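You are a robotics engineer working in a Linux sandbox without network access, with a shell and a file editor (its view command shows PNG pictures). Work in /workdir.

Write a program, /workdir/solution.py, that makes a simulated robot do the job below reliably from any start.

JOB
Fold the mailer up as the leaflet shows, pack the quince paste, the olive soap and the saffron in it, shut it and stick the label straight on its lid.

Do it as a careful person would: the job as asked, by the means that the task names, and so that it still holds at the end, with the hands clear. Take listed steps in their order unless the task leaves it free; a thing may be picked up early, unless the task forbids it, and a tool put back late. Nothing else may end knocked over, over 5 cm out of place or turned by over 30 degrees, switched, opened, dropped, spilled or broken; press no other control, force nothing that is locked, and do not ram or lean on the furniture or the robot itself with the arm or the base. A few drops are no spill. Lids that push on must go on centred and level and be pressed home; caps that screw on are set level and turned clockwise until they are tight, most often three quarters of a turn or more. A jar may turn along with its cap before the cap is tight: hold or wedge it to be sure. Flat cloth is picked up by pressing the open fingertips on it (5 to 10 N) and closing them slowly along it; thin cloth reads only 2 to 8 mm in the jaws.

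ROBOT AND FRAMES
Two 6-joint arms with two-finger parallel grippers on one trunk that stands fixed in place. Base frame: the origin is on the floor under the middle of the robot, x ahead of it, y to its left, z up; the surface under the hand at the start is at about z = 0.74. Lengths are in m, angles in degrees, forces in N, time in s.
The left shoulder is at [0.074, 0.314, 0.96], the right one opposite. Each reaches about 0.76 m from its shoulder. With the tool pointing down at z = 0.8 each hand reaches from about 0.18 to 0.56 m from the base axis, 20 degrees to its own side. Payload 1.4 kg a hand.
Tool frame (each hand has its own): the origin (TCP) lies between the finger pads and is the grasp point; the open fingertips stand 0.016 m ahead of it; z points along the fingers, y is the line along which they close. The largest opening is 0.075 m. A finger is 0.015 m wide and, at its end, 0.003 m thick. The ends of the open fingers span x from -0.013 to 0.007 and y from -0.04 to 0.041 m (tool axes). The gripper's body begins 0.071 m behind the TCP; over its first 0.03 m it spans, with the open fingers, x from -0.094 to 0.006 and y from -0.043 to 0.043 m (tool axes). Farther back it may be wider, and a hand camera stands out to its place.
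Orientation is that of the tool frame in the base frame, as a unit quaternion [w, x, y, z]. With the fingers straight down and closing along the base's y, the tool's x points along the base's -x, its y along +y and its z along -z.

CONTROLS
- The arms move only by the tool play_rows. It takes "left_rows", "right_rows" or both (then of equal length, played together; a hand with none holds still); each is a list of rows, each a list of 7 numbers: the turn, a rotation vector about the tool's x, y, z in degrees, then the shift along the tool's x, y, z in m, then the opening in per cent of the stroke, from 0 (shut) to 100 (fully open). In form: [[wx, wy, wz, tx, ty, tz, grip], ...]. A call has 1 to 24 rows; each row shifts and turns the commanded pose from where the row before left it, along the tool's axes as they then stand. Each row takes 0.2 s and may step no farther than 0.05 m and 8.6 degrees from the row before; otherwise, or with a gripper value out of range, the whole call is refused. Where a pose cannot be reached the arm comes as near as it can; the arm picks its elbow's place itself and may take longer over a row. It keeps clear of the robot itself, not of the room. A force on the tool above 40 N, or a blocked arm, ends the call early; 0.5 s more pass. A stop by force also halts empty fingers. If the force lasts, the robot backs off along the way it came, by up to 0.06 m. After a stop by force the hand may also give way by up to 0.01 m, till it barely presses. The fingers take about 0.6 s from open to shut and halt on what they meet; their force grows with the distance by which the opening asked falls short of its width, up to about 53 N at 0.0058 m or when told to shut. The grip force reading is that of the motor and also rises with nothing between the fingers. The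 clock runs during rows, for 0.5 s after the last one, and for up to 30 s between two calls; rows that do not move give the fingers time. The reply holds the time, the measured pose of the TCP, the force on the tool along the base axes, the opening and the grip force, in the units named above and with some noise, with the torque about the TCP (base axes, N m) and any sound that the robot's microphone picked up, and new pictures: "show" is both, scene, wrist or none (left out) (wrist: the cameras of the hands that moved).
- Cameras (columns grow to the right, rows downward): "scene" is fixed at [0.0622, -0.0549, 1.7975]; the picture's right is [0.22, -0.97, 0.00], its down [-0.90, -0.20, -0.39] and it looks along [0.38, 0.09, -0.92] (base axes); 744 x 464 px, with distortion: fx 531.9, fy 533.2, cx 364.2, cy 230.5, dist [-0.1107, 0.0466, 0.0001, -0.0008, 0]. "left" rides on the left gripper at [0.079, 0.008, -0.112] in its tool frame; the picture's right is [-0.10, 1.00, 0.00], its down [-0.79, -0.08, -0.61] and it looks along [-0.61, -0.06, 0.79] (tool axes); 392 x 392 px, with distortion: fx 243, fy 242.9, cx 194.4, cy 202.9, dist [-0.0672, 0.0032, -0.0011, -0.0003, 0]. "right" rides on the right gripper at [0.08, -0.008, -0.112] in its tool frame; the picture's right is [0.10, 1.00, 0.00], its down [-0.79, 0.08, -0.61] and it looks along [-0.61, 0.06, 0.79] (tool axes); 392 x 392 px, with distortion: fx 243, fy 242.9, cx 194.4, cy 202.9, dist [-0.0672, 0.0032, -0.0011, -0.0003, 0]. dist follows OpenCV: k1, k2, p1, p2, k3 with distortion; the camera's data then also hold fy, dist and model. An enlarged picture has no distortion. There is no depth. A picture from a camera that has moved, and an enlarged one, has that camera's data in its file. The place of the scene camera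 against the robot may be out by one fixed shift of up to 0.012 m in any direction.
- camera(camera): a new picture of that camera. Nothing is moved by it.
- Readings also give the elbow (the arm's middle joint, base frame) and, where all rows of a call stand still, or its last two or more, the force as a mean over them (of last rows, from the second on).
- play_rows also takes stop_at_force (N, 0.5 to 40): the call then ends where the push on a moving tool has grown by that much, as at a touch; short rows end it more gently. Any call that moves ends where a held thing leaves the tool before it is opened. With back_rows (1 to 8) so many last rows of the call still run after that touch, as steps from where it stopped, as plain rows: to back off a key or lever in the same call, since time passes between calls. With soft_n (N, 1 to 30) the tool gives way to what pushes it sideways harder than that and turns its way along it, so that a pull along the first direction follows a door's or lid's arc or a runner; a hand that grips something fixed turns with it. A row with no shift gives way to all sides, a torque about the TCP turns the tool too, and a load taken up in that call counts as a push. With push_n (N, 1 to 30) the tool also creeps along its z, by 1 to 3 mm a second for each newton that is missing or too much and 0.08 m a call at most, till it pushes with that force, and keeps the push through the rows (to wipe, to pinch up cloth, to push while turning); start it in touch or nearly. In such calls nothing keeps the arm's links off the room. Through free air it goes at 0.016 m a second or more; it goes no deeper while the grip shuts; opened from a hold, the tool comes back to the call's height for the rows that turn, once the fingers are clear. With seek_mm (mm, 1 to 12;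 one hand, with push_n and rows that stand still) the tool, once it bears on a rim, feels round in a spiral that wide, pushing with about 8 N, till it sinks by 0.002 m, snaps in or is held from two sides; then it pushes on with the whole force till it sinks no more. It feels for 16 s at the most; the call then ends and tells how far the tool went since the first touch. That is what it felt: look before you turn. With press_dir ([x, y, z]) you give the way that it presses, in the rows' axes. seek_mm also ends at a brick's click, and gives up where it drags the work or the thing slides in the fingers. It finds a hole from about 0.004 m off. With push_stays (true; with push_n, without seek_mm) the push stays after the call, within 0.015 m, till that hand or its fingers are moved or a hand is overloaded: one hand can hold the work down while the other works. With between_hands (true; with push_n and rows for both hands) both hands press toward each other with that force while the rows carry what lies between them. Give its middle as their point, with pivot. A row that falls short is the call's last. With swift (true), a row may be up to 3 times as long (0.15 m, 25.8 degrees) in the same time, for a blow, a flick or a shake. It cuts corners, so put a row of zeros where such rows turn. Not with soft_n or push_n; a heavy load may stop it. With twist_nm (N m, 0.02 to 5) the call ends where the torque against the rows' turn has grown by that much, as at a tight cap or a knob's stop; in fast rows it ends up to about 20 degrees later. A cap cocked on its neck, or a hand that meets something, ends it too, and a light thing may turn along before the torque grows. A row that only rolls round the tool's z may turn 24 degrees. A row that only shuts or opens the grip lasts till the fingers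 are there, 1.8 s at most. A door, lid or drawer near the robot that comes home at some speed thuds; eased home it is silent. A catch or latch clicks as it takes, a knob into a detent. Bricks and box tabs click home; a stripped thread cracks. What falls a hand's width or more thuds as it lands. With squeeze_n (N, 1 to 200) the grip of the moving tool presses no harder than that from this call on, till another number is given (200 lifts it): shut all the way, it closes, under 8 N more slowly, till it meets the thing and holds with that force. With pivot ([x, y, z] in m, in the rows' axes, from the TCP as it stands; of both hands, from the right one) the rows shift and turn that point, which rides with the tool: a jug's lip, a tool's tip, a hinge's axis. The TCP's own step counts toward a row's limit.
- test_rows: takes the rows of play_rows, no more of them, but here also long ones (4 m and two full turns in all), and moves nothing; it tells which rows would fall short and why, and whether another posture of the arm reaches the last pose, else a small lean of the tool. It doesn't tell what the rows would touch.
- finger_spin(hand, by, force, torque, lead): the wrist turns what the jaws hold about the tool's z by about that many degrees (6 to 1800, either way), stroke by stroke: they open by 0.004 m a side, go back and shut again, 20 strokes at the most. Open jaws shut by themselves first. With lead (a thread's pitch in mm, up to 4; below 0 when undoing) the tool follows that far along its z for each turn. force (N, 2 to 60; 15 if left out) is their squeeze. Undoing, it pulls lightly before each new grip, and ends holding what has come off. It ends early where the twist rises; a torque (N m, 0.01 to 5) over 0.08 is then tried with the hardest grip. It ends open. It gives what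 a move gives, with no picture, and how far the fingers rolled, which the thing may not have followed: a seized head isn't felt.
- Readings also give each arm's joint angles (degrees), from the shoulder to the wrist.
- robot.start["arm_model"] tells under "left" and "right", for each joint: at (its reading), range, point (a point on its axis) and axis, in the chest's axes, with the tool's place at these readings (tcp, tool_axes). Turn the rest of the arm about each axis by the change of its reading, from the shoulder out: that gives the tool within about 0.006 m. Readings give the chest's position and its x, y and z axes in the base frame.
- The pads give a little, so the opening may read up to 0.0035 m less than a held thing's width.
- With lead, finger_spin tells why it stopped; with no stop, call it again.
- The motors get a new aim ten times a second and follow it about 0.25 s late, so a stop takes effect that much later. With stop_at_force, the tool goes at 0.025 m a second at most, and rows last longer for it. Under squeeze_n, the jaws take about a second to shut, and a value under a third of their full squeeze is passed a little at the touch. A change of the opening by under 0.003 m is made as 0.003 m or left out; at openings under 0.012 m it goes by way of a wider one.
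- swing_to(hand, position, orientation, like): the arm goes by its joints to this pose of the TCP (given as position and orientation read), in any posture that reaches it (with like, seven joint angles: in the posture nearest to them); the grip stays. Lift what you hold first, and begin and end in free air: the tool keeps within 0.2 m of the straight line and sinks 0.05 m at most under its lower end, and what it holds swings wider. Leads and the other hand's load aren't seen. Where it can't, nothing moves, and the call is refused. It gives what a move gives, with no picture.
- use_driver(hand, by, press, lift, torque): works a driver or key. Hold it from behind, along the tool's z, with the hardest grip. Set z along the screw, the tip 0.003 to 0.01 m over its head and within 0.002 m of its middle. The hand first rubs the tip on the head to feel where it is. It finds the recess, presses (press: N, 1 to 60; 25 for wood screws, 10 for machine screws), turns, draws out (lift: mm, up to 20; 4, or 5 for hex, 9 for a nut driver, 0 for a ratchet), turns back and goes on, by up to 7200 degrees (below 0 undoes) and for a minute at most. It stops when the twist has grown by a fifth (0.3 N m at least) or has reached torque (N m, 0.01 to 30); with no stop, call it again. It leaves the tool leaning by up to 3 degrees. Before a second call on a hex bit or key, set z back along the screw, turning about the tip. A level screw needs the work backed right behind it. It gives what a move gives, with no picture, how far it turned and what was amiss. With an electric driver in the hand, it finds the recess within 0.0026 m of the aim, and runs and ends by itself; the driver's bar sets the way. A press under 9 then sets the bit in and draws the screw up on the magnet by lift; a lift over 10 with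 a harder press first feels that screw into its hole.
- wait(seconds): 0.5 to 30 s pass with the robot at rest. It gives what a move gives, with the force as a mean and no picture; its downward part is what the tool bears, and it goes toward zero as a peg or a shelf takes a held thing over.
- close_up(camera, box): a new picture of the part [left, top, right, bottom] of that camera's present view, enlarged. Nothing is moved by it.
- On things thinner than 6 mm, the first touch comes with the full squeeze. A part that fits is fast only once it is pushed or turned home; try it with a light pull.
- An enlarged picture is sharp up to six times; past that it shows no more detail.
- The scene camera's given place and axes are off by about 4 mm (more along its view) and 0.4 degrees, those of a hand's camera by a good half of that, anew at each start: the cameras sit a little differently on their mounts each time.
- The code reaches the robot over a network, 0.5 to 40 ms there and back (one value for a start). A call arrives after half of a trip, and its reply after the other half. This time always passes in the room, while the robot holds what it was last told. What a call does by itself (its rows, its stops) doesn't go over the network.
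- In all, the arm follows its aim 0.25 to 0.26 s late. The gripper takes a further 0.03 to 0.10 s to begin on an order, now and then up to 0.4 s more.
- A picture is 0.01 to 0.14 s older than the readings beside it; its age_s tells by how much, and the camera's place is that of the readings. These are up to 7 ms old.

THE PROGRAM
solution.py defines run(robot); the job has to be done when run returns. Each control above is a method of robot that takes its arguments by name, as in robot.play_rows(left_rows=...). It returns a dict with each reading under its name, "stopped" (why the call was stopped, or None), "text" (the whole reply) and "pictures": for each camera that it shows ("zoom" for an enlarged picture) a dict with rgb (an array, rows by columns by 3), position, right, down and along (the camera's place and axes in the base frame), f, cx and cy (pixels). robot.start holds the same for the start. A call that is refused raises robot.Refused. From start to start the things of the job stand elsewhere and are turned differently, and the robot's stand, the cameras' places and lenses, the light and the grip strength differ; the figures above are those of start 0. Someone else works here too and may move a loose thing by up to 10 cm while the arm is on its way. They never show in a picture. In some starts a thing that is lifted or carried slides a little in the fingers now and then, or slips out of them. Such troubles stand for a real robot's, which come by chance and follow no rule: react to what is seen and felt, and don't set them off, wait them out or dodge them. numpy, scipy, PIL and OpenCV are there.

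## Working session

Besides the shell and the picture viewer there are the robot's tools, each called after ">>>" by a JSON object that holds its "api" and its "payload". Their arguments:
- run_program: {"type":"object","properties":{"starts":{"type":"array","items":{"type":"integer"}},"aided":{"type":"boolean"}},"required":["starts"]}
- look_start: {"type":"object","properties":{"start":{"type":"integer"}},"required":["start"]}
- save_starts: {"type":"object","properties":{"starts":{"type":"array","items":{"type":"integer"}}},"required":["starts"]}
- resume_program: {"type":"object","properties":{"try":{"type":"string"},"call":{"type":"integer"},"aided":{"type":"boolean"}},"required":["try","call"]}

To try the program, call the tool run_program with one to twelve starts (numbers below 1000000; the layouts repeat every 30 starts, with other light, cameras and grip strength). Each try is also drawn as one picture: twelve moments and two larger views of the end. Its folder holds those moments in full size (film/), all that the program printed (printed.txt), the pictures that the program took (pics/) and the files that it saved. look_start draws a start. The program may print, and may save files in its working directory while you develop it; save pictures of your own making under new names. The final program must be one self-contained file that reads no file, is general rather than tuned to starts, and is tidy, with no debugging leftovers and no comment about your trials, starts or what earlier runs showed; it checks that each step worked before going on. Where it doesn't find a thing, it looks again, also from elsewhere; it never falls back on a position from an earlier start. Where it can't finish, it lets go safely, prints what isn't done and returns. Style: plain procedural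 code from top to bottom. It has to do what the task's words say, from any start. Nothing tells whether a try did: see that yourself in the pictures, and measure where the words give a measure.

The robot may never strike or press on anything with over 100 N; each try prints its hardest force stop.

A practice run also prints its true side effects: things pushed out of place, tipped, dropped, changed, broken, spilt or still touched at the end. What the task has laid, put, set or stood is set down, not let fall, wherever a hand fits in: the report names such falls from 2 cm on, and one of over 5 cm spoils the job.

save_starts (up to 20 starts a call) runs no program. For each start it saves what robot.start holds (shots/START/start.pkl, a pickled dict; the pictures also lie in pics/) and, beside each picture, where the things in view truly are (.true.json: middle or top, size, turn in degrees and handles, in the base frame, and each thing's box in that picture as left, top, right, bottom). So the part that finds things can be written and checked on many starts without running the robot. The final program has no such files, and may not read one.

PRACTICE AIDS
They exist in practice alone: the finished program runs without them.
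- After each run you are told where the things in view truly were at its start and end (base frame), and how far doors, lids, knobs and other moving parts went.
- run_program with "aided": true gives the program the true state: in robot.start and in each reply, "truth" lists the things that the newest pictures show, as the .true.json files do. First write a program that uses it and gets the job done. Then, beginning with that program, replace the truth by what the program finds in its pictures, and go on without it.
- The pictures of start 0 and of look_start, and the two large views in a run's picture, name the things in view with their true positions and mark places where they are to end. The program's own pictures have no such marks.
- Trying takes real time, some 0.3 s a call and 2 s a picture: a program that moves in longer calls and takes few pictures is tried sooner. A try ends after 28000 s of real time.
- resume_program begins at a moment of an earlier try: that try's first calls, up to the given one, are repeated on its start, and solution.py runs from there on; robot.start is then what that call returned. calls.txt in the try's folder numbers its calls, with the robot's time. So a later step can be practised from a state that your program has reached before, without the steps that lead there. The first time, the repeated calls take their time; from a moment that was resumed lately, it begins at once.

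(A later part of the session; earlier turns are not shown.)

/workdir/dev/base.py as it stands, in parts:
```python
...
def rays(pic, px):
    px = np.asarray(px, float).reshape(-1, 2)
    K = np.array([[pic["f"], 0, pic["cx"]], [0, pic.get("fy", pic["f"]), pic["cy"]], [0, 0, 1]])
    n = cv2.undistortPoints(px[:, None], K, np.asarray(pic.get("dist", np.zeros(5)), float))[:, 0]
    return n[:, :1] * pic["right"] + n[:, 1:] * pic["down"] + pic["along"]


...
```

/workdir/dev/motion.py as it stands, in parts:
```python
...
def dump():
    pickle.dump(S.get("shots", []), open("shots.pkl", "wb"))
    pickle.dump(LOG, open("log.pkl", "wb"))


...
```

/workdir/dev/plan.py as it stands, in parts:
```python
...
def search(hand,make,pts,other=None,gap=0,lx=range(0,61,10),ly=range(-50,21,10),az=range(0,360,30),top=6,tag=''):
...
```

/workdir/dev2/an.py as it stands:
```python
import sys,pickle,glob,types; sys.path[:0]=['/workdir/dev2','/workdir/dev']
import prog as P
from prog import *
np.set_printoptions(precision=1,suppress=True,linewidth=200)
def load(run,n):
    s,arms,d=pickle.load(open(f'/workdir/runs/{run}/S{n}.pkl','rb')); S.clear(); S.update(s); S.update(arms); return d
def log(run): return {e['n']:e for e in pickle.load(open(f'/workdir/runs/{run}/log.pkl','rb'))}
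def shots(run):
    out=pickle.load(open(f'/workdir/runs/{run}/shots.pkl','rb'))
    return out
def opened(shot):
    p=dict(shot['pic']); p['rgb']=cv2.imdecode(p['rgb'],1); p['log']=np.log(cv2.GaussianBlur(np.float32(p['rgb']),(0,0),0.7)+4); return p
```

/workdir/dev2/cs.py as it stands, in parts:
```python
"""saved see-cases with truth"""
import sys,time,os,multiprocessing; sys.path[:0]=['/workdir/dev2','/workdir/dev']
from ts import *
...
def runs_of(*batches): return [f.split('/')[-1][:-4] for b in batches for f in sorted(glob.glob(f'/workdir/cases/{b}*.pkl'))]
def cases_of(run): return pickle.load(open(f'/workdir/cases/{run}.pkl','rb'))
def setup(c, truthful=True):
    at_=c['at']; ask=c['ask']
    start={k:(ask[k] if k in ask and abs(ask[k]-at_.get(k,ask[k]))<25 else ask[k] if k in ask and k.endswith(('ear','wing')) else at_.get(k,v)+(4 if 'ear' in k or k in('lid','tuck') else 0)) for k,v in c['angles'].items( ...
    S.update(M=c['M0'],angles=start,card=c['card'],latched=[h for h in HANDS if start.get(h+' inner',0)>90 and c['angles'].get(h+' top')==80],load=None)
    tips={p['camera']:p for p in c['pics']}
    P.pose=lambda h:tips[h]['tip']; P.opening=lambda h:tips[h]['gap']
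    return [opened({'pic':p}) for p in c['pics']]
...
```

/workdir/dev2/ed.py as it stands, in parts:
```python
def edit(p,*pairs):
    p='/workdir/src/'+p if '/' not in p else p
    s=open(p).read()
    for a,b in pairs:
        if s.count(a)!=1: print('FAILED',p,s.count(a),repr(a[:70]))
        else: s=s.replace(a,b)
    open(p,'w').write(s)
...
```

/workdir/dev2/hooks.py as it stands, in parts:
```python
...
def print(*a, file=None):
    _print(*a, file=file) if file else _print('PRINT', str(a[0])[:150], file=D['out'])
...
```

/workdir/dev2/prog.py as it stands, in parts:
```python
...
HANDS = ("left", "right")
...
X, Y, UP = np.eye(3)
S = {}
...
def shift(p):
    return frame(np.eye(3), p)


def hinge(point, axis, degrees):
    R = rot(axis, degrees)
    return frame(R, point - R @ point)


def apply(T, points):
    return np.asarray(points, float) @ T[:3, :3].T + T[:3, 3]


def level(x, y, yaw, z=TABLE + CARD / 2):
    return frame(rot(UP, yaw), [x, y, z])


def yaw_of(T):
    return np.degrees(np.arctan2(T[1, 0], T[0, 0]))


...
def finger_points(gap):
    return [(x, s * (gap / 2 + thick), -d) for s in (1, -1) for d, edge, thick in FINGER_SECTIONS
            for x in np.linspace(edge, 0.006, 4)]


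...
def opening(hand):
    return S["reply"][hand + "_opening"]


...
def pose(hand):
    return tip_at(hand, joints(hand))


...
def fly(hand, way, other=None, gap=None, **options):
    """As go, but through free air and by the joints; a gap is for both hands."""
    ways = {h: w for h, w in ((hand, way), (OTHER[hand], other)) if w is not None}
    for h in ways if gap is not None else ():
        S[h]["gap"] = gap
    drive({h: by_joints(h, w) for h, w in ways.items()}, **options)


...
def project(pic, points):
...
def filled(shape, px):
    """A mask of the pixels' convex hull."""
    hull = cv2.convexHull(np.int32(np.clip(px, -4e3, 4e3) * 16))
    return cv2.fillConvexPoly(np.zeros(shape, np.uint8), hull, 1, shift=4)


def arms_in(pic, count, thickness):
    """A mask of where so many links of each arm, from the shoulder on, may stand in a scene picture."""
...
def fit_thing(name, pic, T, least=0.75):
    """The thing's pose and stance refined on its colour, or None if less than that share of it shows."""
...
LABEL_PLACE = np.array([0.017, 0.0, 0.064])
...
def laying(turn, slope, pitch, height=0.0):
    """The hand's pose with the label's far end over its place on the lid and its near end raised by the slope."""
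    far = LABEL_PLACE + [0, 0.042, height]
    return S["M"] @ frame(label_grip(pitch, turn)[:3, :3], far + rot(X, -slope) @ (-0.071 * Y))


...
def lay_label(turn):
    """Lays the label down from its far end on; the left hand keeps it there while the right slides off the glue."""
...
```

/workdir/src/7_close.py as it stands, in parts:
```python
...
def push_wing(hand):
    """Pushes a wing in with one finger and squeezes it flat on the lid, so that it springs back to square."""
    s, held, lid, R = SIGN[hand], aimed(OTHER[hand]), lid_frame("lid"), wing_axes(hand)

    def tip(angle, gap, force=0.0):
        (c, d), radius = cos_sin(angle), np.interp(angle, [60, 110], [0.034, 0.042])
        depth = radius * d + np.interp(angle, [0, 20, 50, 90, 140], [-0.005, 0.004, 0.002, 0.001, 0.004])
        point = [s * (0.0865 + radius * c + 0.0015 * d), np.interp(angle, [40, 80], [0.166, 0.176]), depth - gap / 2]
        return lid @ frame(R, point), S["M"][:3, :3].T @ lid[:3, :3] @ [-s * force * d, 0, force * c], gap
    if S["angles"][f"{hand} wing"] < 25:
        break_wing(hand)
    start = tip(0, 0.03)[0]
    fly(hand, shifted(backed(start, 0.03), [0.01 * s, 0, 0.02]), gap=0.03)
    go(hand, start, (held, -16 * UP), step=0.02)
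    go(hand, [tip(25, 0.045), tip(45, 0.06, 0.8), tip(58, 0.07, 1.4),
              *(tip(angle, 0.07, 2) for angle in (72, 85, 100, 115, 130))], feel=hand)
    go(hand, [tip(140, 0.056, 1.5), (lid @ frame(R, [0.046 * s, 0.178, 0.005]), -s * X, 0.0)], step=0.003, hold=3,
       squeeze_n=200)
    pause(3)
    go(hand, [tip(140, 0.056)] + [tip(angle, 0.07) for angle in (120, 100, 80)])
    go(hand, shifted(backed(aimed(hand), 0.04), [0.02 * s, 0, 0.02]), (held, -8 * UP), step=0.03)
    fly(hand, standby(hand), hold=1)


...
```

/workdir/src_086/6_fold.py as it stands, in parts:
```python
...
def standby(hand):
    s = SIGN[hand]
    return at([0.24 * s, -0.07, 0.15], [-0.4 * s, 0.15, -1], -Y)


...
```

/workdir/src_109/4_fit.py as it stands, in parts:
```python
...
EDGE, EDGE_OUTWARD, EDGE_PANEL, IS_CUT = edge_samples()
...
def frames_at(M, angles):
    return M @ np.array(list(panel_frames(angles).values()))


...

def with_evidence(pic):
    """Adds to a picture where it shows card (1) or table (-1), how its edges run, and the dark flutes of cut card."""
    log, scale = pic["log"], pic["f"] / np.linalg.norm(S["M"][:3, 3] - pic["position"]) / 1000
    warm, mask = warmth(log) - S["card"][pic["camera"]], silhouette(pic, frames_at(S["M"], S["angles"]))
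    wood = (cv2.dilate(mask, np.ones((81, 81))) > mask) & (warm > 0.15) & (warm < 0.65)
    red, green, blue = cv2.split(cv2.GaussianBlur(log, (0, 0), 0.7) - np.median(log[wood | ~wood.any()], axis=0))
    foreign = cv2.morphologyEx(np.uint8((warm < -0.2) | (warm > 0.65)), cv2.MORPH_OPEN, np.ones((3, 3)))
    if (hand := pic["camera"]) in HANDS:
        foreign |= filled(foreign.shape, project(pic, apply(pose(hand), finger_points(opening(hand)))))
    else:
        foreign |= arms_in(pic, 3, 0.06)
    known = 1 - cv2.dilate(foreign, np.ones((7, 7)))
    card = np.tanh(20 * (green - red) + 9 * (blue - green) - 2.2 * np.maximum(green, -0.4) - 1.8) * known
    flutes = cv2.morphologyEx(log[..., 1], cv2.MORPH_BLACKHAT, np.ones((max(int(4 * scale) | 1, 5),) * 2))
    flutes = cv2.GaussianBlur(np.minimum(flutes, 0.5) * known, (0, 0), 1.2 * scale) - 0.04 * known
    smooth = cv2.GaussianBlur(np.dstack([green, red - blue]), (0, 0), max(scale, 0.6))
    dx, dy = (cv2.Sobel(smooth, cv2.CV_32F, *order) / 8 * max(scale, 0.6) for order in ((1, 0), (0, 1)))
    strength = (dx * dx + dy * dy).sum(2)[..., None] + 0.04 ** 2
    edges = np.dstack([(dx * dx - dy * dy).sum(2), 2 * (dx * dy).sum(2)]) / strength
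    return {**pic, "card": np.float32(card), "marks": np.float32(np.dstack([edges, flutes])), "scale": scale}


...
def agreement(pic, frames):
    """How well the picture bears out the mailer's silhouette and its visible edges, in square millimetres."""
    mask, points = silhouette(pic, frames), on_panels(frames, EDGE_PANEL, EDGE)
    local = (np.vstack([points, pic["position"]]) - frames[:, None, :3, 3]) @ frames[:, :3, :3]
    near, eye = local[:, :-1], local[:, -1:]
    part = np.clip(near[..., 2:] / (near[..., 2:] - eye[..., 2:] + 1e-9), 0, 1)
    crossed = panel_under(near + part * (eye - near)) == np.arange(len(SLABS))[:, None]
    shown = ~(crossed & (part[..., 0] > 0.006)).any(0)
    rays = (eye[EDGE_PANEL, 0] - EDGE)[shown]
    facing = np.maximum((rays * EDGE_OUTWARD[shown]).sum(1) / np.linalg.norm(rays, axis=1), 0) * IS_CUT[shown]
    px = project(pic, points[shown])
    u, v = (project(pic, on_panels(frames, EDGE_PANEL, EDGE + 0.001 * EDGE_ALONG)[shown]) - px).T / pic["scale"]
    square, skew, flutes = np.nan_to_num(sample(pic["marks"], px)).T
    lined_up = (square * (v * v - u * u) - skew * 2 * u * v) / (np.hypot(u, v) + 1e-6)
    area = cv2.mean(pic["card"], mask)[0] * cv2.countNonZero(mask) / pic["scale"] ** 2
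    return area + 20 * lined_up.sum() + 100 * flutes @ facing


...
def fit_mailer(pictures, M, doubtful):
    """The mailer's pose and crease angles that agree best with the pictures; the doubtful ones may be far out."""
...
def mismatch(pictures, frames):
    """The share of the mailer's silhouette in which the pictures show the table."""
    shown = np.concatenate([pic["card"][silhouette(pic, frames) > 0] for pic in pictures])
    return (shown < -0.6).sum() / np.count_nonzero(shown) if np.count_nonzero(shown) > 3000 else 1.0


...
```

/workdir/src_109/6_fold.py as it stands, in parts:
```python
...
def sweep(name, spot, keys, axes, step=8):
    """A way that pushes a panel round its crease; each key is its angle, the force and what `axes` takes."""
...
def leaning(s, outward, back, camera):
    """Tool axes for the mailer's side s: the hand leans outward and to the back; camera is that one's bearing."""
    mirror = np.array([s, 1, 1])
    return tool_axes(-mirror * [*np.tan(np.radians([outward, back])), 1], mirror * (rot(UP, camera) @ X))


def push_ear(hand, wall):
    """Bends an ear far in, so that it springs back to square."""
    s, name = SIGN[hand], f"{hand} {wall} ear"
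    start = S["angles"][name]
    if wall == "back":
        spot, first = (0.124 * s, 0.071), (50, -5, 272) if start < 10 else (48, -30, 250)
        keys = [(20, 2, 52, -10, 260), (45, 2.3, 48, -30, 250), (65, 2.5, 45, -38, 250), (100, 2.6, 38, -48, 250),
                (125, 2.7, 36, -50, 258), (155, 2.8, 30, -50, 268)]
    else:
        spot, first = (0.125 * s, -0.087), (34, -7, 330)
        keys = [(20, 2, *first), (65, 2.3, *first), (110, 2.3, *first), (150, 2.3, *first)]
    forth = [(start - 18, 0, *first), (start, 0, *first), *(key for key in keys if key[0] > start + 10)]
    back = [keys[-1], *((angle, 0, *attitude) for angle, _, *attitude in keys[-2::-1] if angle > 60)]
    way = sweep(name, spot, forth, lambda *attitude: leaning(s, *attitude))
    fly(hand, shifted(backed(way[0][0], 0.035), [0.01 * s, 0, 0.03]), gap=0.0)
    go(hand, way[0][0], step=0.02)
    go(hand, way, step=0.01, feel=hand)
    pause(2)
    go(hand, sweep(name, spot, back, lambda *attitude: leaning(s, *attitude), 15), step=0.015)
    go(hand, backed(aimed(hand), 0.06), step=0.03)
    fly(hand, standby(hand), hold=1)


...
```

```bash
cd /workdir; cp -r src src_115; cat dev2/ed.py; cat > /tmp/e.py <<'EOF'
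import sys; sys.path.insert(0,'/workdir/dev2')
from ed import *
edit('4_fit.py',
('''    foreign = cv2.morphologyEx(np.uint8((warm < -0.2) | (warm > 0.65)), cv2.MORPH_OPEN, np.ones((3, 3)))
    if (hand := pic["camera"]) in HANDS:
        foreign |= filled(foreign.shape, project(pic, apply(pose(hand), finger_points(opening(hand)))))
    else:
        foreign |= arms_in(pic, 3, 0.06)
    known = 1 - cv2.dilate(foreign, np.ones((7, 7)))
    card = np.tanh(20 * (green - red) + 9 * (blue - green) - 2.2 * np.maximum(green, -0.4) - 1.8) * known
''','''    foreign = cv2.morphologyEx(np.uint8((warm < -0.2) | (warm > 0.65)), cv2.MORPH_OPEN, np.ones((3, 3)))
    clear, known = (1 - cv2.dilate(robot_in(pic) | other, np.ones((7, 7))) for other in (0, foreign))
    brown = np.clip(16 * (green - red) + 30 * (green - blue) + 0.75 * green + 4.8, 0, 1) * known
    card = np.tanh(9.5 * (green - red) + 7.7 * (blue - green) - 2.55 * np.maximum(green, -0.4) - 0.82) * brown
'''),
('np.dstack([green, red - blue])','np.dstack([green, 2 * (red - blue)])'),
('2 * (dx * dy).sum(2)]) / strength','2 * (dx * dy).sum(2)]) / strength * clear[..., None]'),
('''def with_evidence(pic):''','''def robot_in(pic):
    """A mask of the arms in a scene picture, or of the fingers in their hand's picture."""
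    if (hand := pic["camera"]) not in HANDS:
        return arms_in(pic, 3, 0.06)
    fingers = np.split(project(pic, apply(pose(hand), finger_points(opening(hand)))), 2)
    return np.bitwise_or(*(filled(pic["log"].shape[:2], px) for px in fingers))


def with_evidence(pic):'''),
('''    facing = np.maximum((rays * EDGE_OUTWARD[shown]).sum(1) / np.linalg.norm(rays, axis=1), 0) * IS_CUT[shown]
''','''    rays /= np.linalg.norm(rays, axis=1)[:, None]
    facing = np.maximum((rays * EDGE_OUTWARD[shown]).sum(1), 0) * IS_CUT[shown]
    distinct = np.interp(np.abs(rays[:, 2]), [0, 0.2], [0.3, 1])  # the edges of a panel seen edge-on fall together
'''),
('area + 20 * lined_up.sum() + 100 * flutes @ facing','area + 30 * lined_up @ distinct + 250 * flutes @ facing'),
('(shown < -0.6)','(shown < -0.4)'))
edit('7_close.py',('''(held, -8 * UP), step=0.03)
    fly(hand, standby(hand), hold=1)''','''(held, -8 * UP), step=0.03)
    fly(hand, standby(hand), gap=0.0, hold=1)'''))
edit('6_fold.py',
('''    start = S["angles"][name]
    if wall == "back":
        spot, first = (0.124 * s, 0.071), (50, -5, 272) if start < 10 else (48, -30, 250)
        keys = [(20, 2, 52, -10, 260), (45, 2.3, 48, -30, 250), (65, 2.5, 45, -38, 250), (100, 2.6, 38, -48, 250),
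                (125, 2.7, 36, -50, 258), (155, 2.8, 30, -50, 268)]
    else:
        spot, first = (0.125 * s, -0.087), (34, -7, 330)
        keys = [(20, 2, *first), (65, 2.3, *first), (110, 2.3, *first), (150, 2.3, *first)]
    forth = [(start - 18, 0, *first), (start, 0, *first), *(key for key in keys if key[0] > start + 10)]
    back = [keys[-1], *((angle, 0, *attitude) for angle, _, *attitude in keys[-2::-1] if angle > 60)]
    way = sweep(name, spot, forth, lambda *attitude: leaning(s, *attitude))
''','''    if wall == "back":
        spot = 0.124 * s, 0.071
        keys = [(-58, 0, 50, -5, 272), (-40, 0, 50, -5, 272), (20, 2, 52, -10, 260), (45, 2.3, 48, -30, 250),
                (65, 2.5, 45, -38, 250), (100, 2.6, 38, -48, 250), (125, 2.7, 36, -50, 258), (155, 2.8, 30, -50, 268)]
    else:
        spot = 0.125 * s, -0.087
        keys = [(*key, 34, -7, 330) for key in ((-50, 0), (-32, 0), (20, 2), (65, 2.3), (110, 2.3), (150, 2.3))]
    back = [keys[-1], *((angle, 0, *attitude) for angle, _, *attitude in keys[-2::-1] if angle > 60)]
    way = sweep(name, spot, keys, lambda *attitude: leaning(s, *attitude))
'''))
EOF
python3 /tmp/e.py; python3 dev2/build.py -; awk 'length>120' src/*.py
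cat > /tmp/full.py <<'EOF'
import sys; sys.path[:0]=['/workdir/dev2']
from cs import *
def work(run):
    out=[]
    for i,c in enumerate(cases_of(run)):
        if i%int(os.environ.get('EVERY',1)): continue
        pics=[with_evidence(p) for p in setup(c)]; ask=c['ask']; at_=c['at']
        t0=time.process_time(); M,a=fit_mailer(pics,c['M0'],list(ask)); E=np.linalg.inv(c['Mt'])@M
        off=mismatch(pics,frames_at(M@level(0.04,0.04,15,0),a))
        out.append(dict(run=run,n=c['n'],cams=''.join(p['camera'][0] for p in pics),e=np.array([E[0,3]*1e3,E[1,3]*1e3,yaw_of(E)]),a=a,at=at_,ask=ask,m=mismatch(pics,frames_at(M,a)),off=off,t=time.process_time()-t0))
    return out
if __name__=='__main__':
    d=sum(multiprocessing.Pool(2).map(work,runs_of(*sys.argv[2:]),1),[]); pickle.dump(d,open(sys.argv[1],'wb')); print(len(d))
EOF
nohup python3 /tmp/full.py /tmp/full_new.pkl 115 113 > /tmp/full.out 2>&1 &
grep -h "lay_label\|take_label" runs/1{02,05,13,14,15}_start*/log.txt | wc -l; for f in runs/1{02,05,13,14,15}_start*/log.txt; do echo $(echo $f | sed 's/runs.//; s/.log.txt//') $(grep "take_label" $f | tail -n 1 | grep -o "label\[.*") $(grep "lay_label" $f | tail -n 1 | grep -o "lay_label([^)]*)\|mine\[[^]]*\]\|label\[[^]]*\]"); done
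```

```text
def edit(p,*pairs):
    p='/workdir/src/'+p if '/' not in p else p
    s=open(p).read()
    for a,b in pairs:
        if s.count(a)!=1: print('FAILED',p,s.count(a),repr(a[:70]))
        else: s=s.replace(a,b)
    open(p,'w').write(s)
def cut(p,a,b,new):
    p='/workdir/src/'+p if '/' not in p else p
    s=open(p).read(); i=s.find(a); j=s.find(b,i+1) if b else len(s)
    if min(i,j)<0: print('FAILED cut',p,a,b)
    else: open(p,'w').write(s[:i]+new+s[j:])
122
102_start30 label[16.0,0.4,-0.0] z[0.849, 0.898] t37 lay_label(-15) mine[-0.5,-0.1,-0.1] label[21.1,2.3,-0.0]
102_start32 label[12.9,-7.2,1.0] z[0.853, 0.9] t36 lay_label(-15) mine[-0.7,-2.3,-0.6] label[21.9,-5.4,0.0]
102_start33 label[16.0,0.7,1.0] z[0.847, 0.895] t36 lay_label(-15) mine[-1.1,-1.0,0.1] label[23.0,-0.4,-0.0]
102_start38 label[14.0,-5.0,-0.0] z[0.861, 0.907] t35
102_start41 label[20.0,-1.3,-0.0] z[0.846, 0.894] t37 lay_label(0) mine[-0.3,0.3,0.2] label[22.0,1.6,-1.0]
102_start45 label[23.0,2.6,0.0] z[0.851, 0.899] t36 lay_label(-15) mine[1.3,-0.7,0.9] label[20.0,1.0,0.0]
102_start46 label[18.0,-2.3,1.0] z[0.846, 0.896] t38 lay_label(-15) mine[-0.5,-0.4,0.0] label[21.0,-2.0,0.0]
102_start49 label[19.0,0.3,-0.0] z[0.847, 0.896] t38 lay_label(-15) mine[-0.3,-0.1,0.2] label[19.1,1.3,-0.0]
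102_start53 label[16.0,-2.3,1.0] z[0.841, 0.89] t37 lay_label(-15) mine[-1.4,-1.6,-0.2] label[22.0,-1.4,-1.0]
102_start55 label[20.9,-3.7,-0.0] z[0.849, 0.896] t36 lay_label(-15) mine[-2.1,-0.1,1.2] label[17.0,-1.3,0.0]
102_start56 label[21.0,-1.7,1.0] z[0.849, 0.897] t36 lay_label(-15) mine[1.2,-2.8,0.7] label[17.9,-3.6,1.0]
102_start58 label[23.0,-2.4,-1.0] z[0.848, 0.898] t37 lay_label(-15) mine[1.3,-0.7,-0.2] label[21.0,-0.4,-1.0]
105_start15 label[20.0,0.7,-0.0] z[0.849, 0.898] t37 lay_label(-15) mine[1.9,-2.0,0.3] label[20.0,-0.3,-2.0]
105_start28 label[22.0,-3.0,0.0] z[0.849, 0.898] t37 lay_label(-15) mine[1.1,-1.8,0.5] label[17.0,-3.0,1.0]
105_start64 label[17.1,1.4,-0.0] z[0.847, 0.895] t36 lay_label(-15) mine[-0.6,-1.5,-0.9] label[22.1,3.2,-1.0]
105_start65 label[46.8,-7.6,1.0] z[0.807, 0.856] t31 lay_label(-15) mine[-0.0,-0.8,0.2] label[11.3,9.6,-0.0]
105_start67
105_start69 label[17.9,-2.6,-0.0] z[0.845, 0.894] t37 lay_label(0) mine[-0.1,-2.7,-0.2] label[23.0,-1.8,1.0]
105_start72 label[20.0,-1.3,-0.0] z[0.847, 0.895] t37 lay_label(-15) mine[0.2,-0.5,-0.0] label[22.0,-2.4,-1.0]
105_start74 label[19.0,-3.0,-0.0] z[0.85, 0.898] t37 lay_label(-15) mine[0.4,-0.2,0.4] label[22.0,-2.0,-0.0]
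105_start78 label[15.0,-5.0,0.0] z[0.847, 0.896] t37 lay_label(-15) mine[-0.6,-1.5,-0.3] label[21.0,-5.0,1.0]
105_start79 label[16.0,-2.3,0.0] z[0.85, 0.898] t36 lay_label(-15) mine[0.4,-1.5,0.5] label[20.0,-2.3,0.0]
105_start95 label[48.2,-13.4,-0.0] z[0.81, 0.867] t39 lay_label(-15) mine[-1.5,-1.2,0.7] label[5.2,3.7,0.0]
105_start96 label[12.0,-2.0,1.0] z[0.846, 0.896] t37 lay_label(-15) mine[-4.7,-4.1,-0.1] label[19.0,-1.0,-2.0]
113_start212 label[18.0,-1.3,1.0] z[0.853, 0.9] t35 lay_label(-15) mine[-1.1,-1.3,-0.1] label[19.9,-3.3,0.0]
113_start213 label[18.0,-0.3,-0.0] z[0.848, 0.897] t37 lay_label(-15) mine[0.1,-1.1,-1.0] label[21.0,-1.4,-1.0]
113_start214 label[21.0,-3.0,-0.0] z[0.85, 0.897] t36 lay_label(-15) mine[-0.2,-1.8,-1.3] label[18.9,-4.3,-1.0]
113_start215 label[22.0,1.6,0.0] z[0.846, 0.894] t36 lay_label(0) mine[0.9,-1.0,0.2] label[16.0,0.7,2.0]
113_start216
113_start217 label[16.0,-1.0,-1.0] z[0.843, 0.892] t36 lay_label(-15) mine[-1.3,-1.0,0.2] label[19.0,1.0,-1.0]
113_start218 label[17.0,-6.0,1.0] z[0.858, 0.906] t36 lay_label(-15) mine[-1.2,-1.8,0.8] label[20.0,-6.0,-0.0]
113_start219 label[18.0,0.7,-1.0] z[0.851, 0.899] t35 lay_label(-15) mine[-0.9,-2.1,-0.7] label[21.0,-0.4,-1.0]
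113_start220 label[15.0,-1.5,0.0] z[0.849, 0.897] t36 lay_label(-15) mine[-0.0,0.6,0.2] label[17.9,-2.6,0.0]
113_start221 label[18.0,-0.3,-0.0] z[0.846, 0.895] t37 lay_label(0) mine[-0.3,0.3,-0.1] label[20.0,0.7,-0.0]
113_start222 label[21.0,0.3,-1.0] z[0.848, 0.897] t36 lay_label(0) mine[-0.9,-0.3,-0.7] label[17.9,-2.6,-0.0]
113_start235 label[22.0,-0.4,1.0] z[0.847, 0.896] t37 lay_label(-15) mine[-0.1,-1.1,-0.3] label[18.0,-1.6,0.0]
114_start223 label[15.0,-2.3,1.0] z[0.849, 0.897] t37 lay_label(-15) mine[-1.6,-0.8,0.3] label[18.9,-3.3,1.0]
114_start224 label[18.1,1.4,-0.0] z[0.846, 0.896] t38 lay_label(-15) mine[-0.2,0.3,-0.9] label[18.0,-1.6,-1.0]
114_start225 label[18.1,2.4,-1.0] z[0.851, 0.899] t36 lay_label(-15) mine[0.1,-0.6,-0.3] label[17.0,-0.6,2.0]
114_start226 label[16.8,-5.6,0.0] z[0.848, 0.897] t37 lay_label(-15) mine[-1.0,-2.3,-0.6] label[18.7,-7.7,0.0]
114_start227 label[15.2,-4.2,-0.0] z[0.852, 0.9] t36 lay_label(-15) mine[0.1,-2.8,0.5] label[18.2,-4.1,-0.0]
114_start228 label[17.9,-2.9,-1.0] z[0.847, 0.896] t37 lay_label(-15) mine[-1.0,-1.2,-0.7] label[18.9,-2.0,-1.0]
114_start229 label[17.8,-4.6,0.0] z[0.846, 0.895] t37 lay_label(-15) mine[-1.6,-1.6,-0.0] label[17.8,-4.6,0.0]
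114_start230
114_start231 label[15.0,-5.0,1.0] z[0.849, 0.897] t36 lay_label(-15) mine[0.2,0.1,-0.1] label[20.0,-4.0,0.0]
114_start232 label[18.0,1.7,-1.0] z[0.847, 0.896] t37 lay_label(-15) mine[-0.9,-0.2,0.8] label[19.0,-0.0,1.0]
114_start246 label[16.0,0.2,1.0] z[0.85, 0.898] t36 lay_label(-15) mine[-1.7,-0.9,0.4] label[16.9,-1.9,0.0]
114_start259 label[20.9,-3.4,-0.0] z[0.847, 0.896] t37 lay_label(-15) mine[1.8,-1.2,0.4] label[23.0,-2.4,-1.0]
115_start15 label[18.9,-2.7,-0.0] z[0.851, 0.898] t35 lay_label(-15) mine[1.0,-2.2,0.9] label[18.9,-2.7,2.0]
115_start230 label[11.8,-4.6,1.0] z[0.844, 0.891] t35 lay_label(-15) mine[-8.0,-3.6,0.4] label[11.8,-3.6,1.0]
115_start233 label[19.9,-2.7,1.0] z[0.848, 0.896] t36 lay_label(-15) mine[-1.0,-0.5,-0.5] label[19.0,-1.7,1.0]
115_start234 label[12.8,-6.5,-0.0] z[0.848, 0.896] t35 lay_label(-15) mine[-4.2,-4.2,-0.9] label[15.8,-6.6,-1.0]
115_start236 label[20.9,-2.7,-0.0] z[0.849, 0.897] t36 lay_label(-15) mine[1.2,-0.2,0.3] label[20.0,-1.7,-1.0]
115_start237 label[17.1,1.1,0.0] z[0.85, 0.898] t37 lay_label(-15) mine[0.3,0.2,-0.2] label[19.0,-1.0,0.0]
115_start238 label[23.0,-1.4,0.0] z[0.848, 0.897] t37 lay_label(-15) mine[0.2,0.6,0.9] label[19.0,-3.0,0.0]
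115_start239 label[15.0,-1.3,1.0] z[0.844, 0.893] t37 lay_label(-15) mine[-1.5,-2.3,0.1] label[20.0,-1.3,0.0]
115_start289 label[17.0,-2.3,-0.0] z[0.844, 0.892] t37 lay_label(-15) mine[-0.6,-1.2,0.2] label[18.0,-1.3,-0.0]
115_start319 label[16.0,-7.0,0.0] z[0.847, 0.895] t37 lay_label(-15) mine[0.6,-0.7,-0.1] label[21.0,-4.0,-1.0]
115_start64 label[15.9,-3.6,0.0] z[0.852, 0.899] t35 lay_label(-15) mine[-1.2,-2.7,-1.0] label[20.9,-2.7,1.0]
115_start96 label[18.0,1.0,1.0] z[0.837, 0.886] t36 lay_label(-15) mine[-1.1,-1.0,0.2] label[14.0,2.0,8.0]
```

```bash
cd /workdir; cat > /tmp/lb.py <<'EOF'
import sys; sys.path[:0]=['/workdir/dev2','/workdir/dev']
from an import *
ims=[]
for run in sys.argv[1:]:
    for s in shots(run):
        if 'lay_label' in s['fn']:
            p=opened(s); im=cv2.resize(p['rgb'],None,fx=0.7,fy=0.7,interpolation=cv2.INTER_AREA); cv2.putText(im,run,(4,16),0,0.6,(255,255,0),2); ims.append(im)
ims+=[0*ims[0]]*(-len(ims)%3)
cv2.imwrite('/tmp/x.png',np.vstack([np.hstack(ims[i:i+3]) for i in range(0,len(ims),3)])[...,::-1])
EOF
python3 /tmp/lb.py 115_start96 105_start96 115_start15 115_start230 115_start234 114_start225; grep -n "lay_label" runs/115_start96/calls_log.txt | cut -c1-130
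```

```text
550:1149 1257s lay_label:2068 |r p[21,-23,104] e[4,-3,-11] F[-1,0,1] g0/31 |M(418,98,-90.1) t0 mine[-0.1,-2.0,0.2] ba91 fr89 LBE90
553:1156 1264s lay_label:2078 |r p[20,-21,108] e[3,-1,-7] F[-4,1,-1] g0/31 |M(418,98,-90.1) t0 mine[-0.1,-2.0,0.2] ba91 fr89 LBE90
554:1158 1266s lay_label:2078 |r p[18,-20,112] e[1,0,-2] F[-2,1,-2] g0/31 |M(418,98,-90.1) t0 mine[-0.1,-2.0,0.2] ba91 fr89 LBE90 
555:1160 1267s lay_label:2078 |r p[16,-20,108] e[0,0,1] F[-1,0,0] g0/32 |M(418,98,-90.1) t0 mine[-0.1,-2.0,0.2] ba91 fr89 LBE90 LF
556:1162 1268s lay_label:2078 |r p[17,-21,95] e[0,0,-2] F[1,0,2] g0/31 |M(418,98,-90.1) t0 mine[-0.1,-2.0,0.2] ba91 fr89 LBE90 LFE
557:1164 1269s lay_label:2078 |r p[18,-26,87] e[1,-1,-1] F[-3,0,0] g0/31 |M(418,98,-90.1) t0 mine[-0.1,-2.0,0.2] ba91 fr89 LBE90 L
558:1166 1270s lay_label:2078 |r p[19,-29,76] e[2,-1,-3] F[-3,0,0] g0/32 |M(417,97,-90.1) t0 mine[-1.1,-1.0,0.2] ba91 fr89 LBE90 L
559:1168 1272s lay_label:2078 |r p[19,-28,75] e[2,0,1] F[-1,1,1] g0/31 |M(417,97,-90.1) t0 mine[-1.1,-1.0,0.2] ba91 fr89 LBE90 LFE
562:1174 1279s lay_label:2081 |r p[19,-28,71] e[2,0,-3] F[1,1,3] g6 |M(417,97,-90.1) t0 mine[-1.1,-1.0,0.2] ba91 fr89 LBE90 LFE90 
563:1176 1281s lay_label:2082 |r p[23,-51,75] e[5,4,-3] F[-3,2,-2] g7 |M(417,97,-90.1) t0 mine[-1.1,-1.0,0.2] ba91 fr89 LBE90 LFE9
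565:1180 1285s lay_label:2084 |r p[119,-40,130] e[1,-2,-4] F[-5,-1,-2] g7 |M(417,97,-90.1) t0 mine[-1.1,-1.0,0.2] ba91 fr89 LBE90 
566:1182 1290s lay_label:2085 |r p[577,-200,239] e[-1,-4,10] F[-1,0,-2] g7 |M(417,97,-90.1) t0 mine[-1.1,-1.0,0.2] ba91 fr89 LBE90
```

View /tmp/x.png

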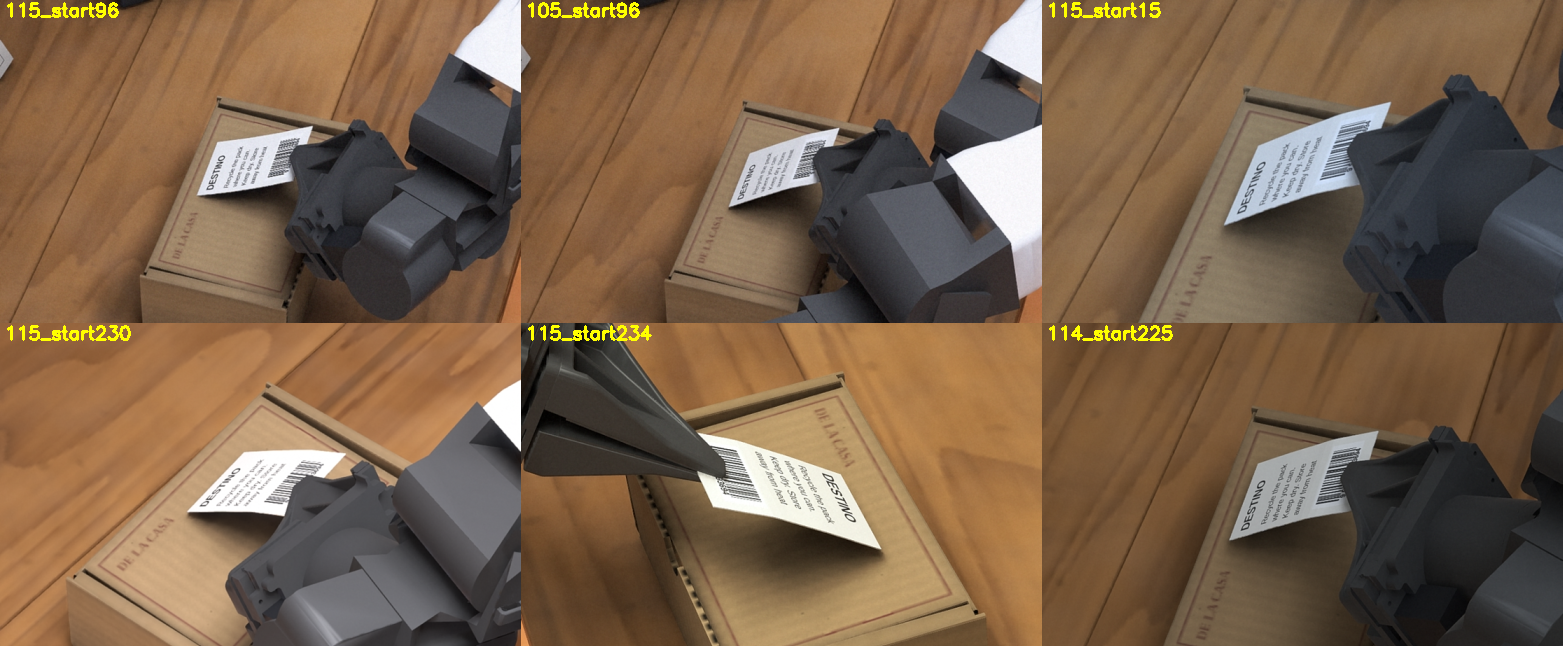

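```bash
cd /workdir; cat > /tmp/lb2.py <<'EOF'
import sys; sys.path[:0]=['/workdir/dev2','/workdir/dev']
from an import *
cv2.setNumThreads(1); out=[]
for f in sorted(sum((glob.glob(f'/workdir/runs/{b}_start*/shots.pkl') for b in (102,105,113,114,115)),[])):
    run=f.split('/')[-2]; L=log(run)
    for s in shots(run):
        if 'lay_label' in s['fn']:
            e=L[max(k for k in L if k<=s['n'])]; S['M']=s['M']; turn=int(re.search(r'lay_label\((-?\d+)\)',open(f'/workdir/runs/{run}/log.txt').read()+'lay_label(0)')[1])
            aim=laying(turn,30,30,0.015); oc=(s['tip']['right']-aim)[:3,3]
            due=shift(oc-0.001*UP)@S["M"] @ shift(LABEL_PLACE + [0, 0.042, 0.015]) @ hinge(0 * X, X, -30) @ shift(-0.042 * Y) @ hinge(-0.029 * Y, X, -6)
            p=opened(s); seen=fit_thing('label',p,due,0.55); t=s['truth']['label']; m=s['truth']['mailer']
            err=seen and np.linalg.inv(level(*due[:2,3],yaw_of(due)))@seen[0]
            out.append(dict(run=run,pic=s['pic'],M=s['M'],tip=s['tip']['right'],turn=turn,t=t,m=m,gauge=s['gauge']))
            print(run,'cam',np.round(p['position'],2)*100,'off',np.round(oc*1000),'low z',t['foot_top_z'][0],'true yaw',(t['yaw']-m['yaw']+180)%360-180,'seen',None if seen is None else np.r_[err[:2,3]*1000,yaw_of(err)],'q',np.round(s['q']['right'][3:]))
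pickle.dump(out,open('/tmp/labels.pkl','wb'))
EOF
python3 /tmp/lb2.py; sed -n '/^def go/,/^def fly/p' src/2_motion.py
```

```text
102_start30 cam [  8. -31. 210.] off [-4.  3. -1.] low z 0.814 true yaw 0.0 seen [2.  3.8 0.5] q [ 44. 151. -19.]
102_start32 cam [ 15.  -7. 178.] off [-3.  3. -0.] low z 0.815 true yaw 1.0 seen [-0.5 -5.9  0.8] q [ 57. 151. -13.]
102_start33 cam [ 33.  -2. 183.] off [-2.  4. -1.] low z 0.811 true yaw 1.0 seen [ 2.7 -1.   1. ] q [ 52. 150. -22.]
102_start38 cam [ 12. -13. 212.] off [-4.  2.  2.] low z 0.819 true yaw 0.0 seen [ 2.  -2.2  0.3] q [ 61. 151.  -9.]
102_start41 cam [ 24.  25. 179.] off [-1.  1.  1.] low z 0.813 true yaw 0.0 seen [ 4.  -1.  -0.3] q [  6. 142. -43.]
102_start45 cam [ 12.   3. 176.] off [ 0. -0.  1.] low z 0.817 true yaw 0.0 seen [3.8 3.4 0.3] q [ 52. 151. -17.]
102_start46 cam [ 19. -22. 182.] off [-2.  1.  1.] low z 0.812 true yaw 1.0 seen [ 2.2 -2.2  1. ] q [ 54. 151. -15.]
102_start49 cam [ 32.  -8. 184.] off [-1.  1. -1.] low z 0.811 true yaw 0.0 seen [ 1.2 -0.8 -0. ] q [ 49. 150. -16.]
102_start53 cam [ 23.  30. 177.] off [-2. -0. -5.] low z 0.807 true yaw 1.0 seen [-0.5 -2.   0.5] q [ 50. 150. -17.]
102_start55 cam [ 18. -17. 176.] off [-3.  0. -2.] low z 0.811 true yaw 0.0 seen [ 7.5 -4.  -0. ] q [ 49. 150. -20.]
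102_start56 cam [ 36. -12. 180.] off [-2.  0. -1.] low z 0.812 true yaw 0.0 seen [ 5.  -1.4 -0. ] q [ 50. 151. -18.]
102_start58 cam [ 15.  -9. 180.] off [-1.  1.  0.] low z 0.815 true yaw -1.0 seen [ 5.5 -1.8 -0. ] q [ 47. 151. -19.]
105_start15 cam [ 17.  72. 152.] off [-1.  1.  1.] low z 0.816 true yaw 0.0 seen [ 5.8 18.4 -2.8] q [ 51. 151. -18.]
105_start28 cam [ 23. -55. 165.] off [-1.  0. -0.] low z 0.813 true yaw 0.0 seen [ 5.5 -3.2 -0.3] q [ 47. 150. -22.]
105_start64 cam [ -2.  72. 151.] off [-1.  1.  1.] low z 0.812 true yaw 0.0 seen None q [ 47. 151. -16.]
105_start65 cam [ 26.  -1. 182.] off [-5. -5. -7.] low z 0.808 true yaw 0.0 seen [-8.5  8.3  0.5] q [ 37. 150. -26.]
105_start69 cam [ 13. -14. 207.] off [-3.  1. -0.] low z 0.815 true yaw 0.0 seen [-1.5  0.4 -0. ] q [  9. 144. -37.]
105_start72 cam [ 37. -10. 177.] off [ 0.  1. -1.] low z 0.811 true yaw -1.0 seen [ 4.5 -2.4 -0. ] q [ 51. 151. -18.]
105_start74 cam [ 34.  -5. 176.] off [-2.  1.  0.] low z 0.815 true yaw 0.0 seen [-0.5 -1.6 -0.3] q [ 55. 151. -14.]
105_start78 cam [ 11.   3. 181.] off [-2.  2. -2.] low z 0.813 true yaw 0.0 seen [-0.  -5.5 -0.3] q [ 51. 150. -22.]
105_start79 cam [ 36.  13. 180.] off [-2.  1. -1.] low z 0.812 true yaw 0.0 seen [ 2. -4. -0.] q [ 53. 150. -16.]
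105_start95 cam [-19. -66. 218.] off [-2. -5. -6.] low z 0.807 true yaw 0.0 seen [-4.   8.1  4. ] q [ 45. 150. -27.]
105_start96 cam [  7. 119. 213.] off [-2.  2. -0.] low z 0.811 true yaw 1.0 seen [ 0.5  1.4 -0. ] q [ 53. 151. -14.]
113_start212 cam [ 23.  -2. 181.] off [-1.  2.  0.] low z 0.817 true yaw 1.0 seen [ 2.5 -3.   0.5] q [ 49. 151. -17.]
113_start213 cam [ 33.  -5. 182.] off [-1.  2.  0.] low z 0.814 true yaw -1.0 seen [ 2.5 -2.2  0.5] q [ 51. 151. -19.]
113_start214 cam [  7. -10. 209.] off [-2.  0. -0.] low z 0.814 true yaw 0.0 seen [ 5.  -2.4 -0.5] q [ 54. 151. -15.]
113_start215 cam [ 28.  74. 145.] off [-1. -1. -0.] low z 0.812 true yaw 0.0 seen [ 6.   2.4 -1.8] q [  6. 142. -42.]
113_start217 cam [ 18.  15. 178.] off [-3.  0. -1.] low z 0.812 true yaw -1.0 seen [ 1.   0.6 -0.5] q [ 50. 151. -16.]
113_start218 cam [ 13. -12. 213.] off [-3. -0. -0.] low z 0.817 true yaw 1.0 seen [-0.  -3.8 -0. ] q [ 58. 151. -11.]
113_start219 cam [ 23. -11. 174.] off [-1.  1. -0.] low z 0.815 true yaw -1.0 seen [3.  0.8 0.5] q [ 54. 151. -13.]
113_start220 cam [  4.  -3. 212.] off [-2.  2.  2.] low z 0.813 true yaw 0.0 seen [ 1.7 -3.2  0.5] q [ 49. 150. -20.]
113_start221 cam [ 17.  19. 178.] off [-1.  1. -1.] low z 0.812 true yaw 0.0 seen [ 4.  -0.6 -0. ] q [  7. 143. -41.]
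113_start222 cam [ 14. -14. 209.] off [ 0. -1.  1.] low z 0.813 true yaw -1.0 seen [ 2.2 -2.  -0.5] q [  4. 142. -43.]
113_start235 cam [ 21.  -4. 179.] off [-1. -1.  0.] low z 0.813 true yaw 1.0 seen [ 4.5 -2.2 -0. ] q [ 45. 150. -22.]
114_start223 cam [ 24.   3. 186.] off [-1.  2.  0.] low z 0.814 true yaw 1.0 seen [-0.5 -3.4 -0.3] q [ 41. 150. -22.]
114_start224 cam [ 32. -16. 175.] off [ 1. -1.  1.] low z 0.812 true yaw 0.0 seen [ 0.5 -0.   0.8] q [ 50. 151. -19.]
114_start225 cam [ 21.  66. 157.] off [0. 0. 2.] low z 0.815 true yaw -1.0 seen [ 1.8  1.4 -1.8] q [ 52. 151. -17.]
114_start226 cam [  5.  11. 214.] off [-2.  1.  0.] low z 0.815 true yaw 1.0 seen [ 1.7 -6.5  0.5] q [ 44. 150. -21.]
114_start227 cam [ 24.  -9. 184.] off [-3.  2.  2.] low z 0.817 true yaw 0.0 seen [ 2.5 -2.8 -0. ] q [ 65. 151. -11.]
114_start228 cam [  7.  -4. 175.] off [-2.  2. -1.] low z 0.812 true yaw -1.0 seen [ 1.7 -1.2 -0.5] q [ 39. 150. -26.]
114_start229 cam [ 34.   5. 183.] off [-1.  1.  0.] low z 0.812 true yaw 0.0 seen [ 1.  -3.6  0.3] q [ 51. 151. -16.]
114_start231 cam [ 32. -16. 180.] off [-2.  3.  0.] low z 0.814 true yaw 1.0 seen [-0.5  0.8  0.8] q [ 56. 151. -17.]
114_start232 cam [ 36.  29. 181.] off [-0.  2.  1.] low z 0.814 true yaw -1.0 seen [ 3.2 -0.6 -0.8] q [ 46. 150. -23.]
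114_start246 cam [ 21.  -5. 179.] off [-1.  0. -0.] low z 0.814 true yaw 0.0 seen [-0.8 -0.8  0.3] q [ 46. 151. -20.]
114_start259 cam [ 25. -26. 178.] off [-1.  1. -1.] low z 0.813 true yaw 0.0 seen [1.  1.8 0.5] q [ 51. 151. -17.]
115_start15 cam [ 17.  71. 152.] off [-2. -0.  0.] low z 0.814 true yaw 0.0 seen [ 1.5  3.6 -2. ] q [ 47. 150. -19.]
115_start230 cam [-13.  76. 186.] off [-3.  1. -1.] low z 0.811 true yaw 1.0 seen [ 3.  -1.2 -0. ] q [ 47. 150. -21.]
115_start233 cam [ 17.  34. 175.] off [-2.  1.  0.] low z 0.812 true yaw 1.0 seen [ 3.5 -2.   0.5] q [ 49. 150. -16.]
115_start234 cam [ 26. -67. 146.] off [-3.  1. -1.] low z 0.812 true yaw 0.0 seen [ 1.  -1.6  0.8] q [ 51. 151. -16.]
115_start236 cam [ 34. -35. 179.] off [-2.  2. -0.] low z 0.813 true yaw 0.0 seen [ 5. -4. -0.] q [ 45. 150. -20.]
115_start237 cam [  7.   1. 173.] off [-0.  1.  2.] low z 0.817 true yaw 0.0 seen [ 1.5  1.8 -0. ] q [ 44. 150. -22.]
115_start238 cam [ -0. -20. 210.] off [-1.  0.  0.] low z 0.814 true yaw 0.0 seen [ 7.2 -3.4 -0.3] q [ 49. 151. -18.]
115_start239 cam [  6.   0. 168.] off [-1.  1.  0.] low z 0.81 true yaw 1.0 seen [-0.3 -3.2  0.5] q [ 49. 151. -19.]
115_start289 cam [ 27.  -6. 184.] off [-1.  2.  0.] low z 0.811 true yaw 0.0 seen [ 1.2 -2.6 -0. ] q [ 52. 151. -16.]
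115_start319 cam [ 32.  -4. 184.] off [-4.  2. -1.] low z 0.814 true yaw 0.0 seen [-0.8 -5.3  0.5] q [ 56. 151. -13.]
115_start64 cam [ -2.  72. 151.] off [-2.  1. -0.] low z 0.814 true yaw 0.0 seen [ 0.7 -2.  -1.3] q [ 46. 151. -18.]
115_start96 cam [  7. 120. 213.] off [ -4.  -4. -11.] low z 0.807 true yaw 1.0 seen [ 3.5 10.3 -7.1] q [ 48. 151. -17.]
def go(hand, way, other=None, gap=None, step=0.008, turn=5.0, **options):
    """Moves a hand, and the other one along with it if it has a way too, in straight lines."""
    if gap is not None:
        S[hand]["gap"] = gap
    ways = {hand: way, OTHER[hand]: other}
    drive({h: track(h, w, step, turn) for h, w in ways.items() if w is not None}, **options)


def fly(hand, way, other=None, gap=None, **options):
```

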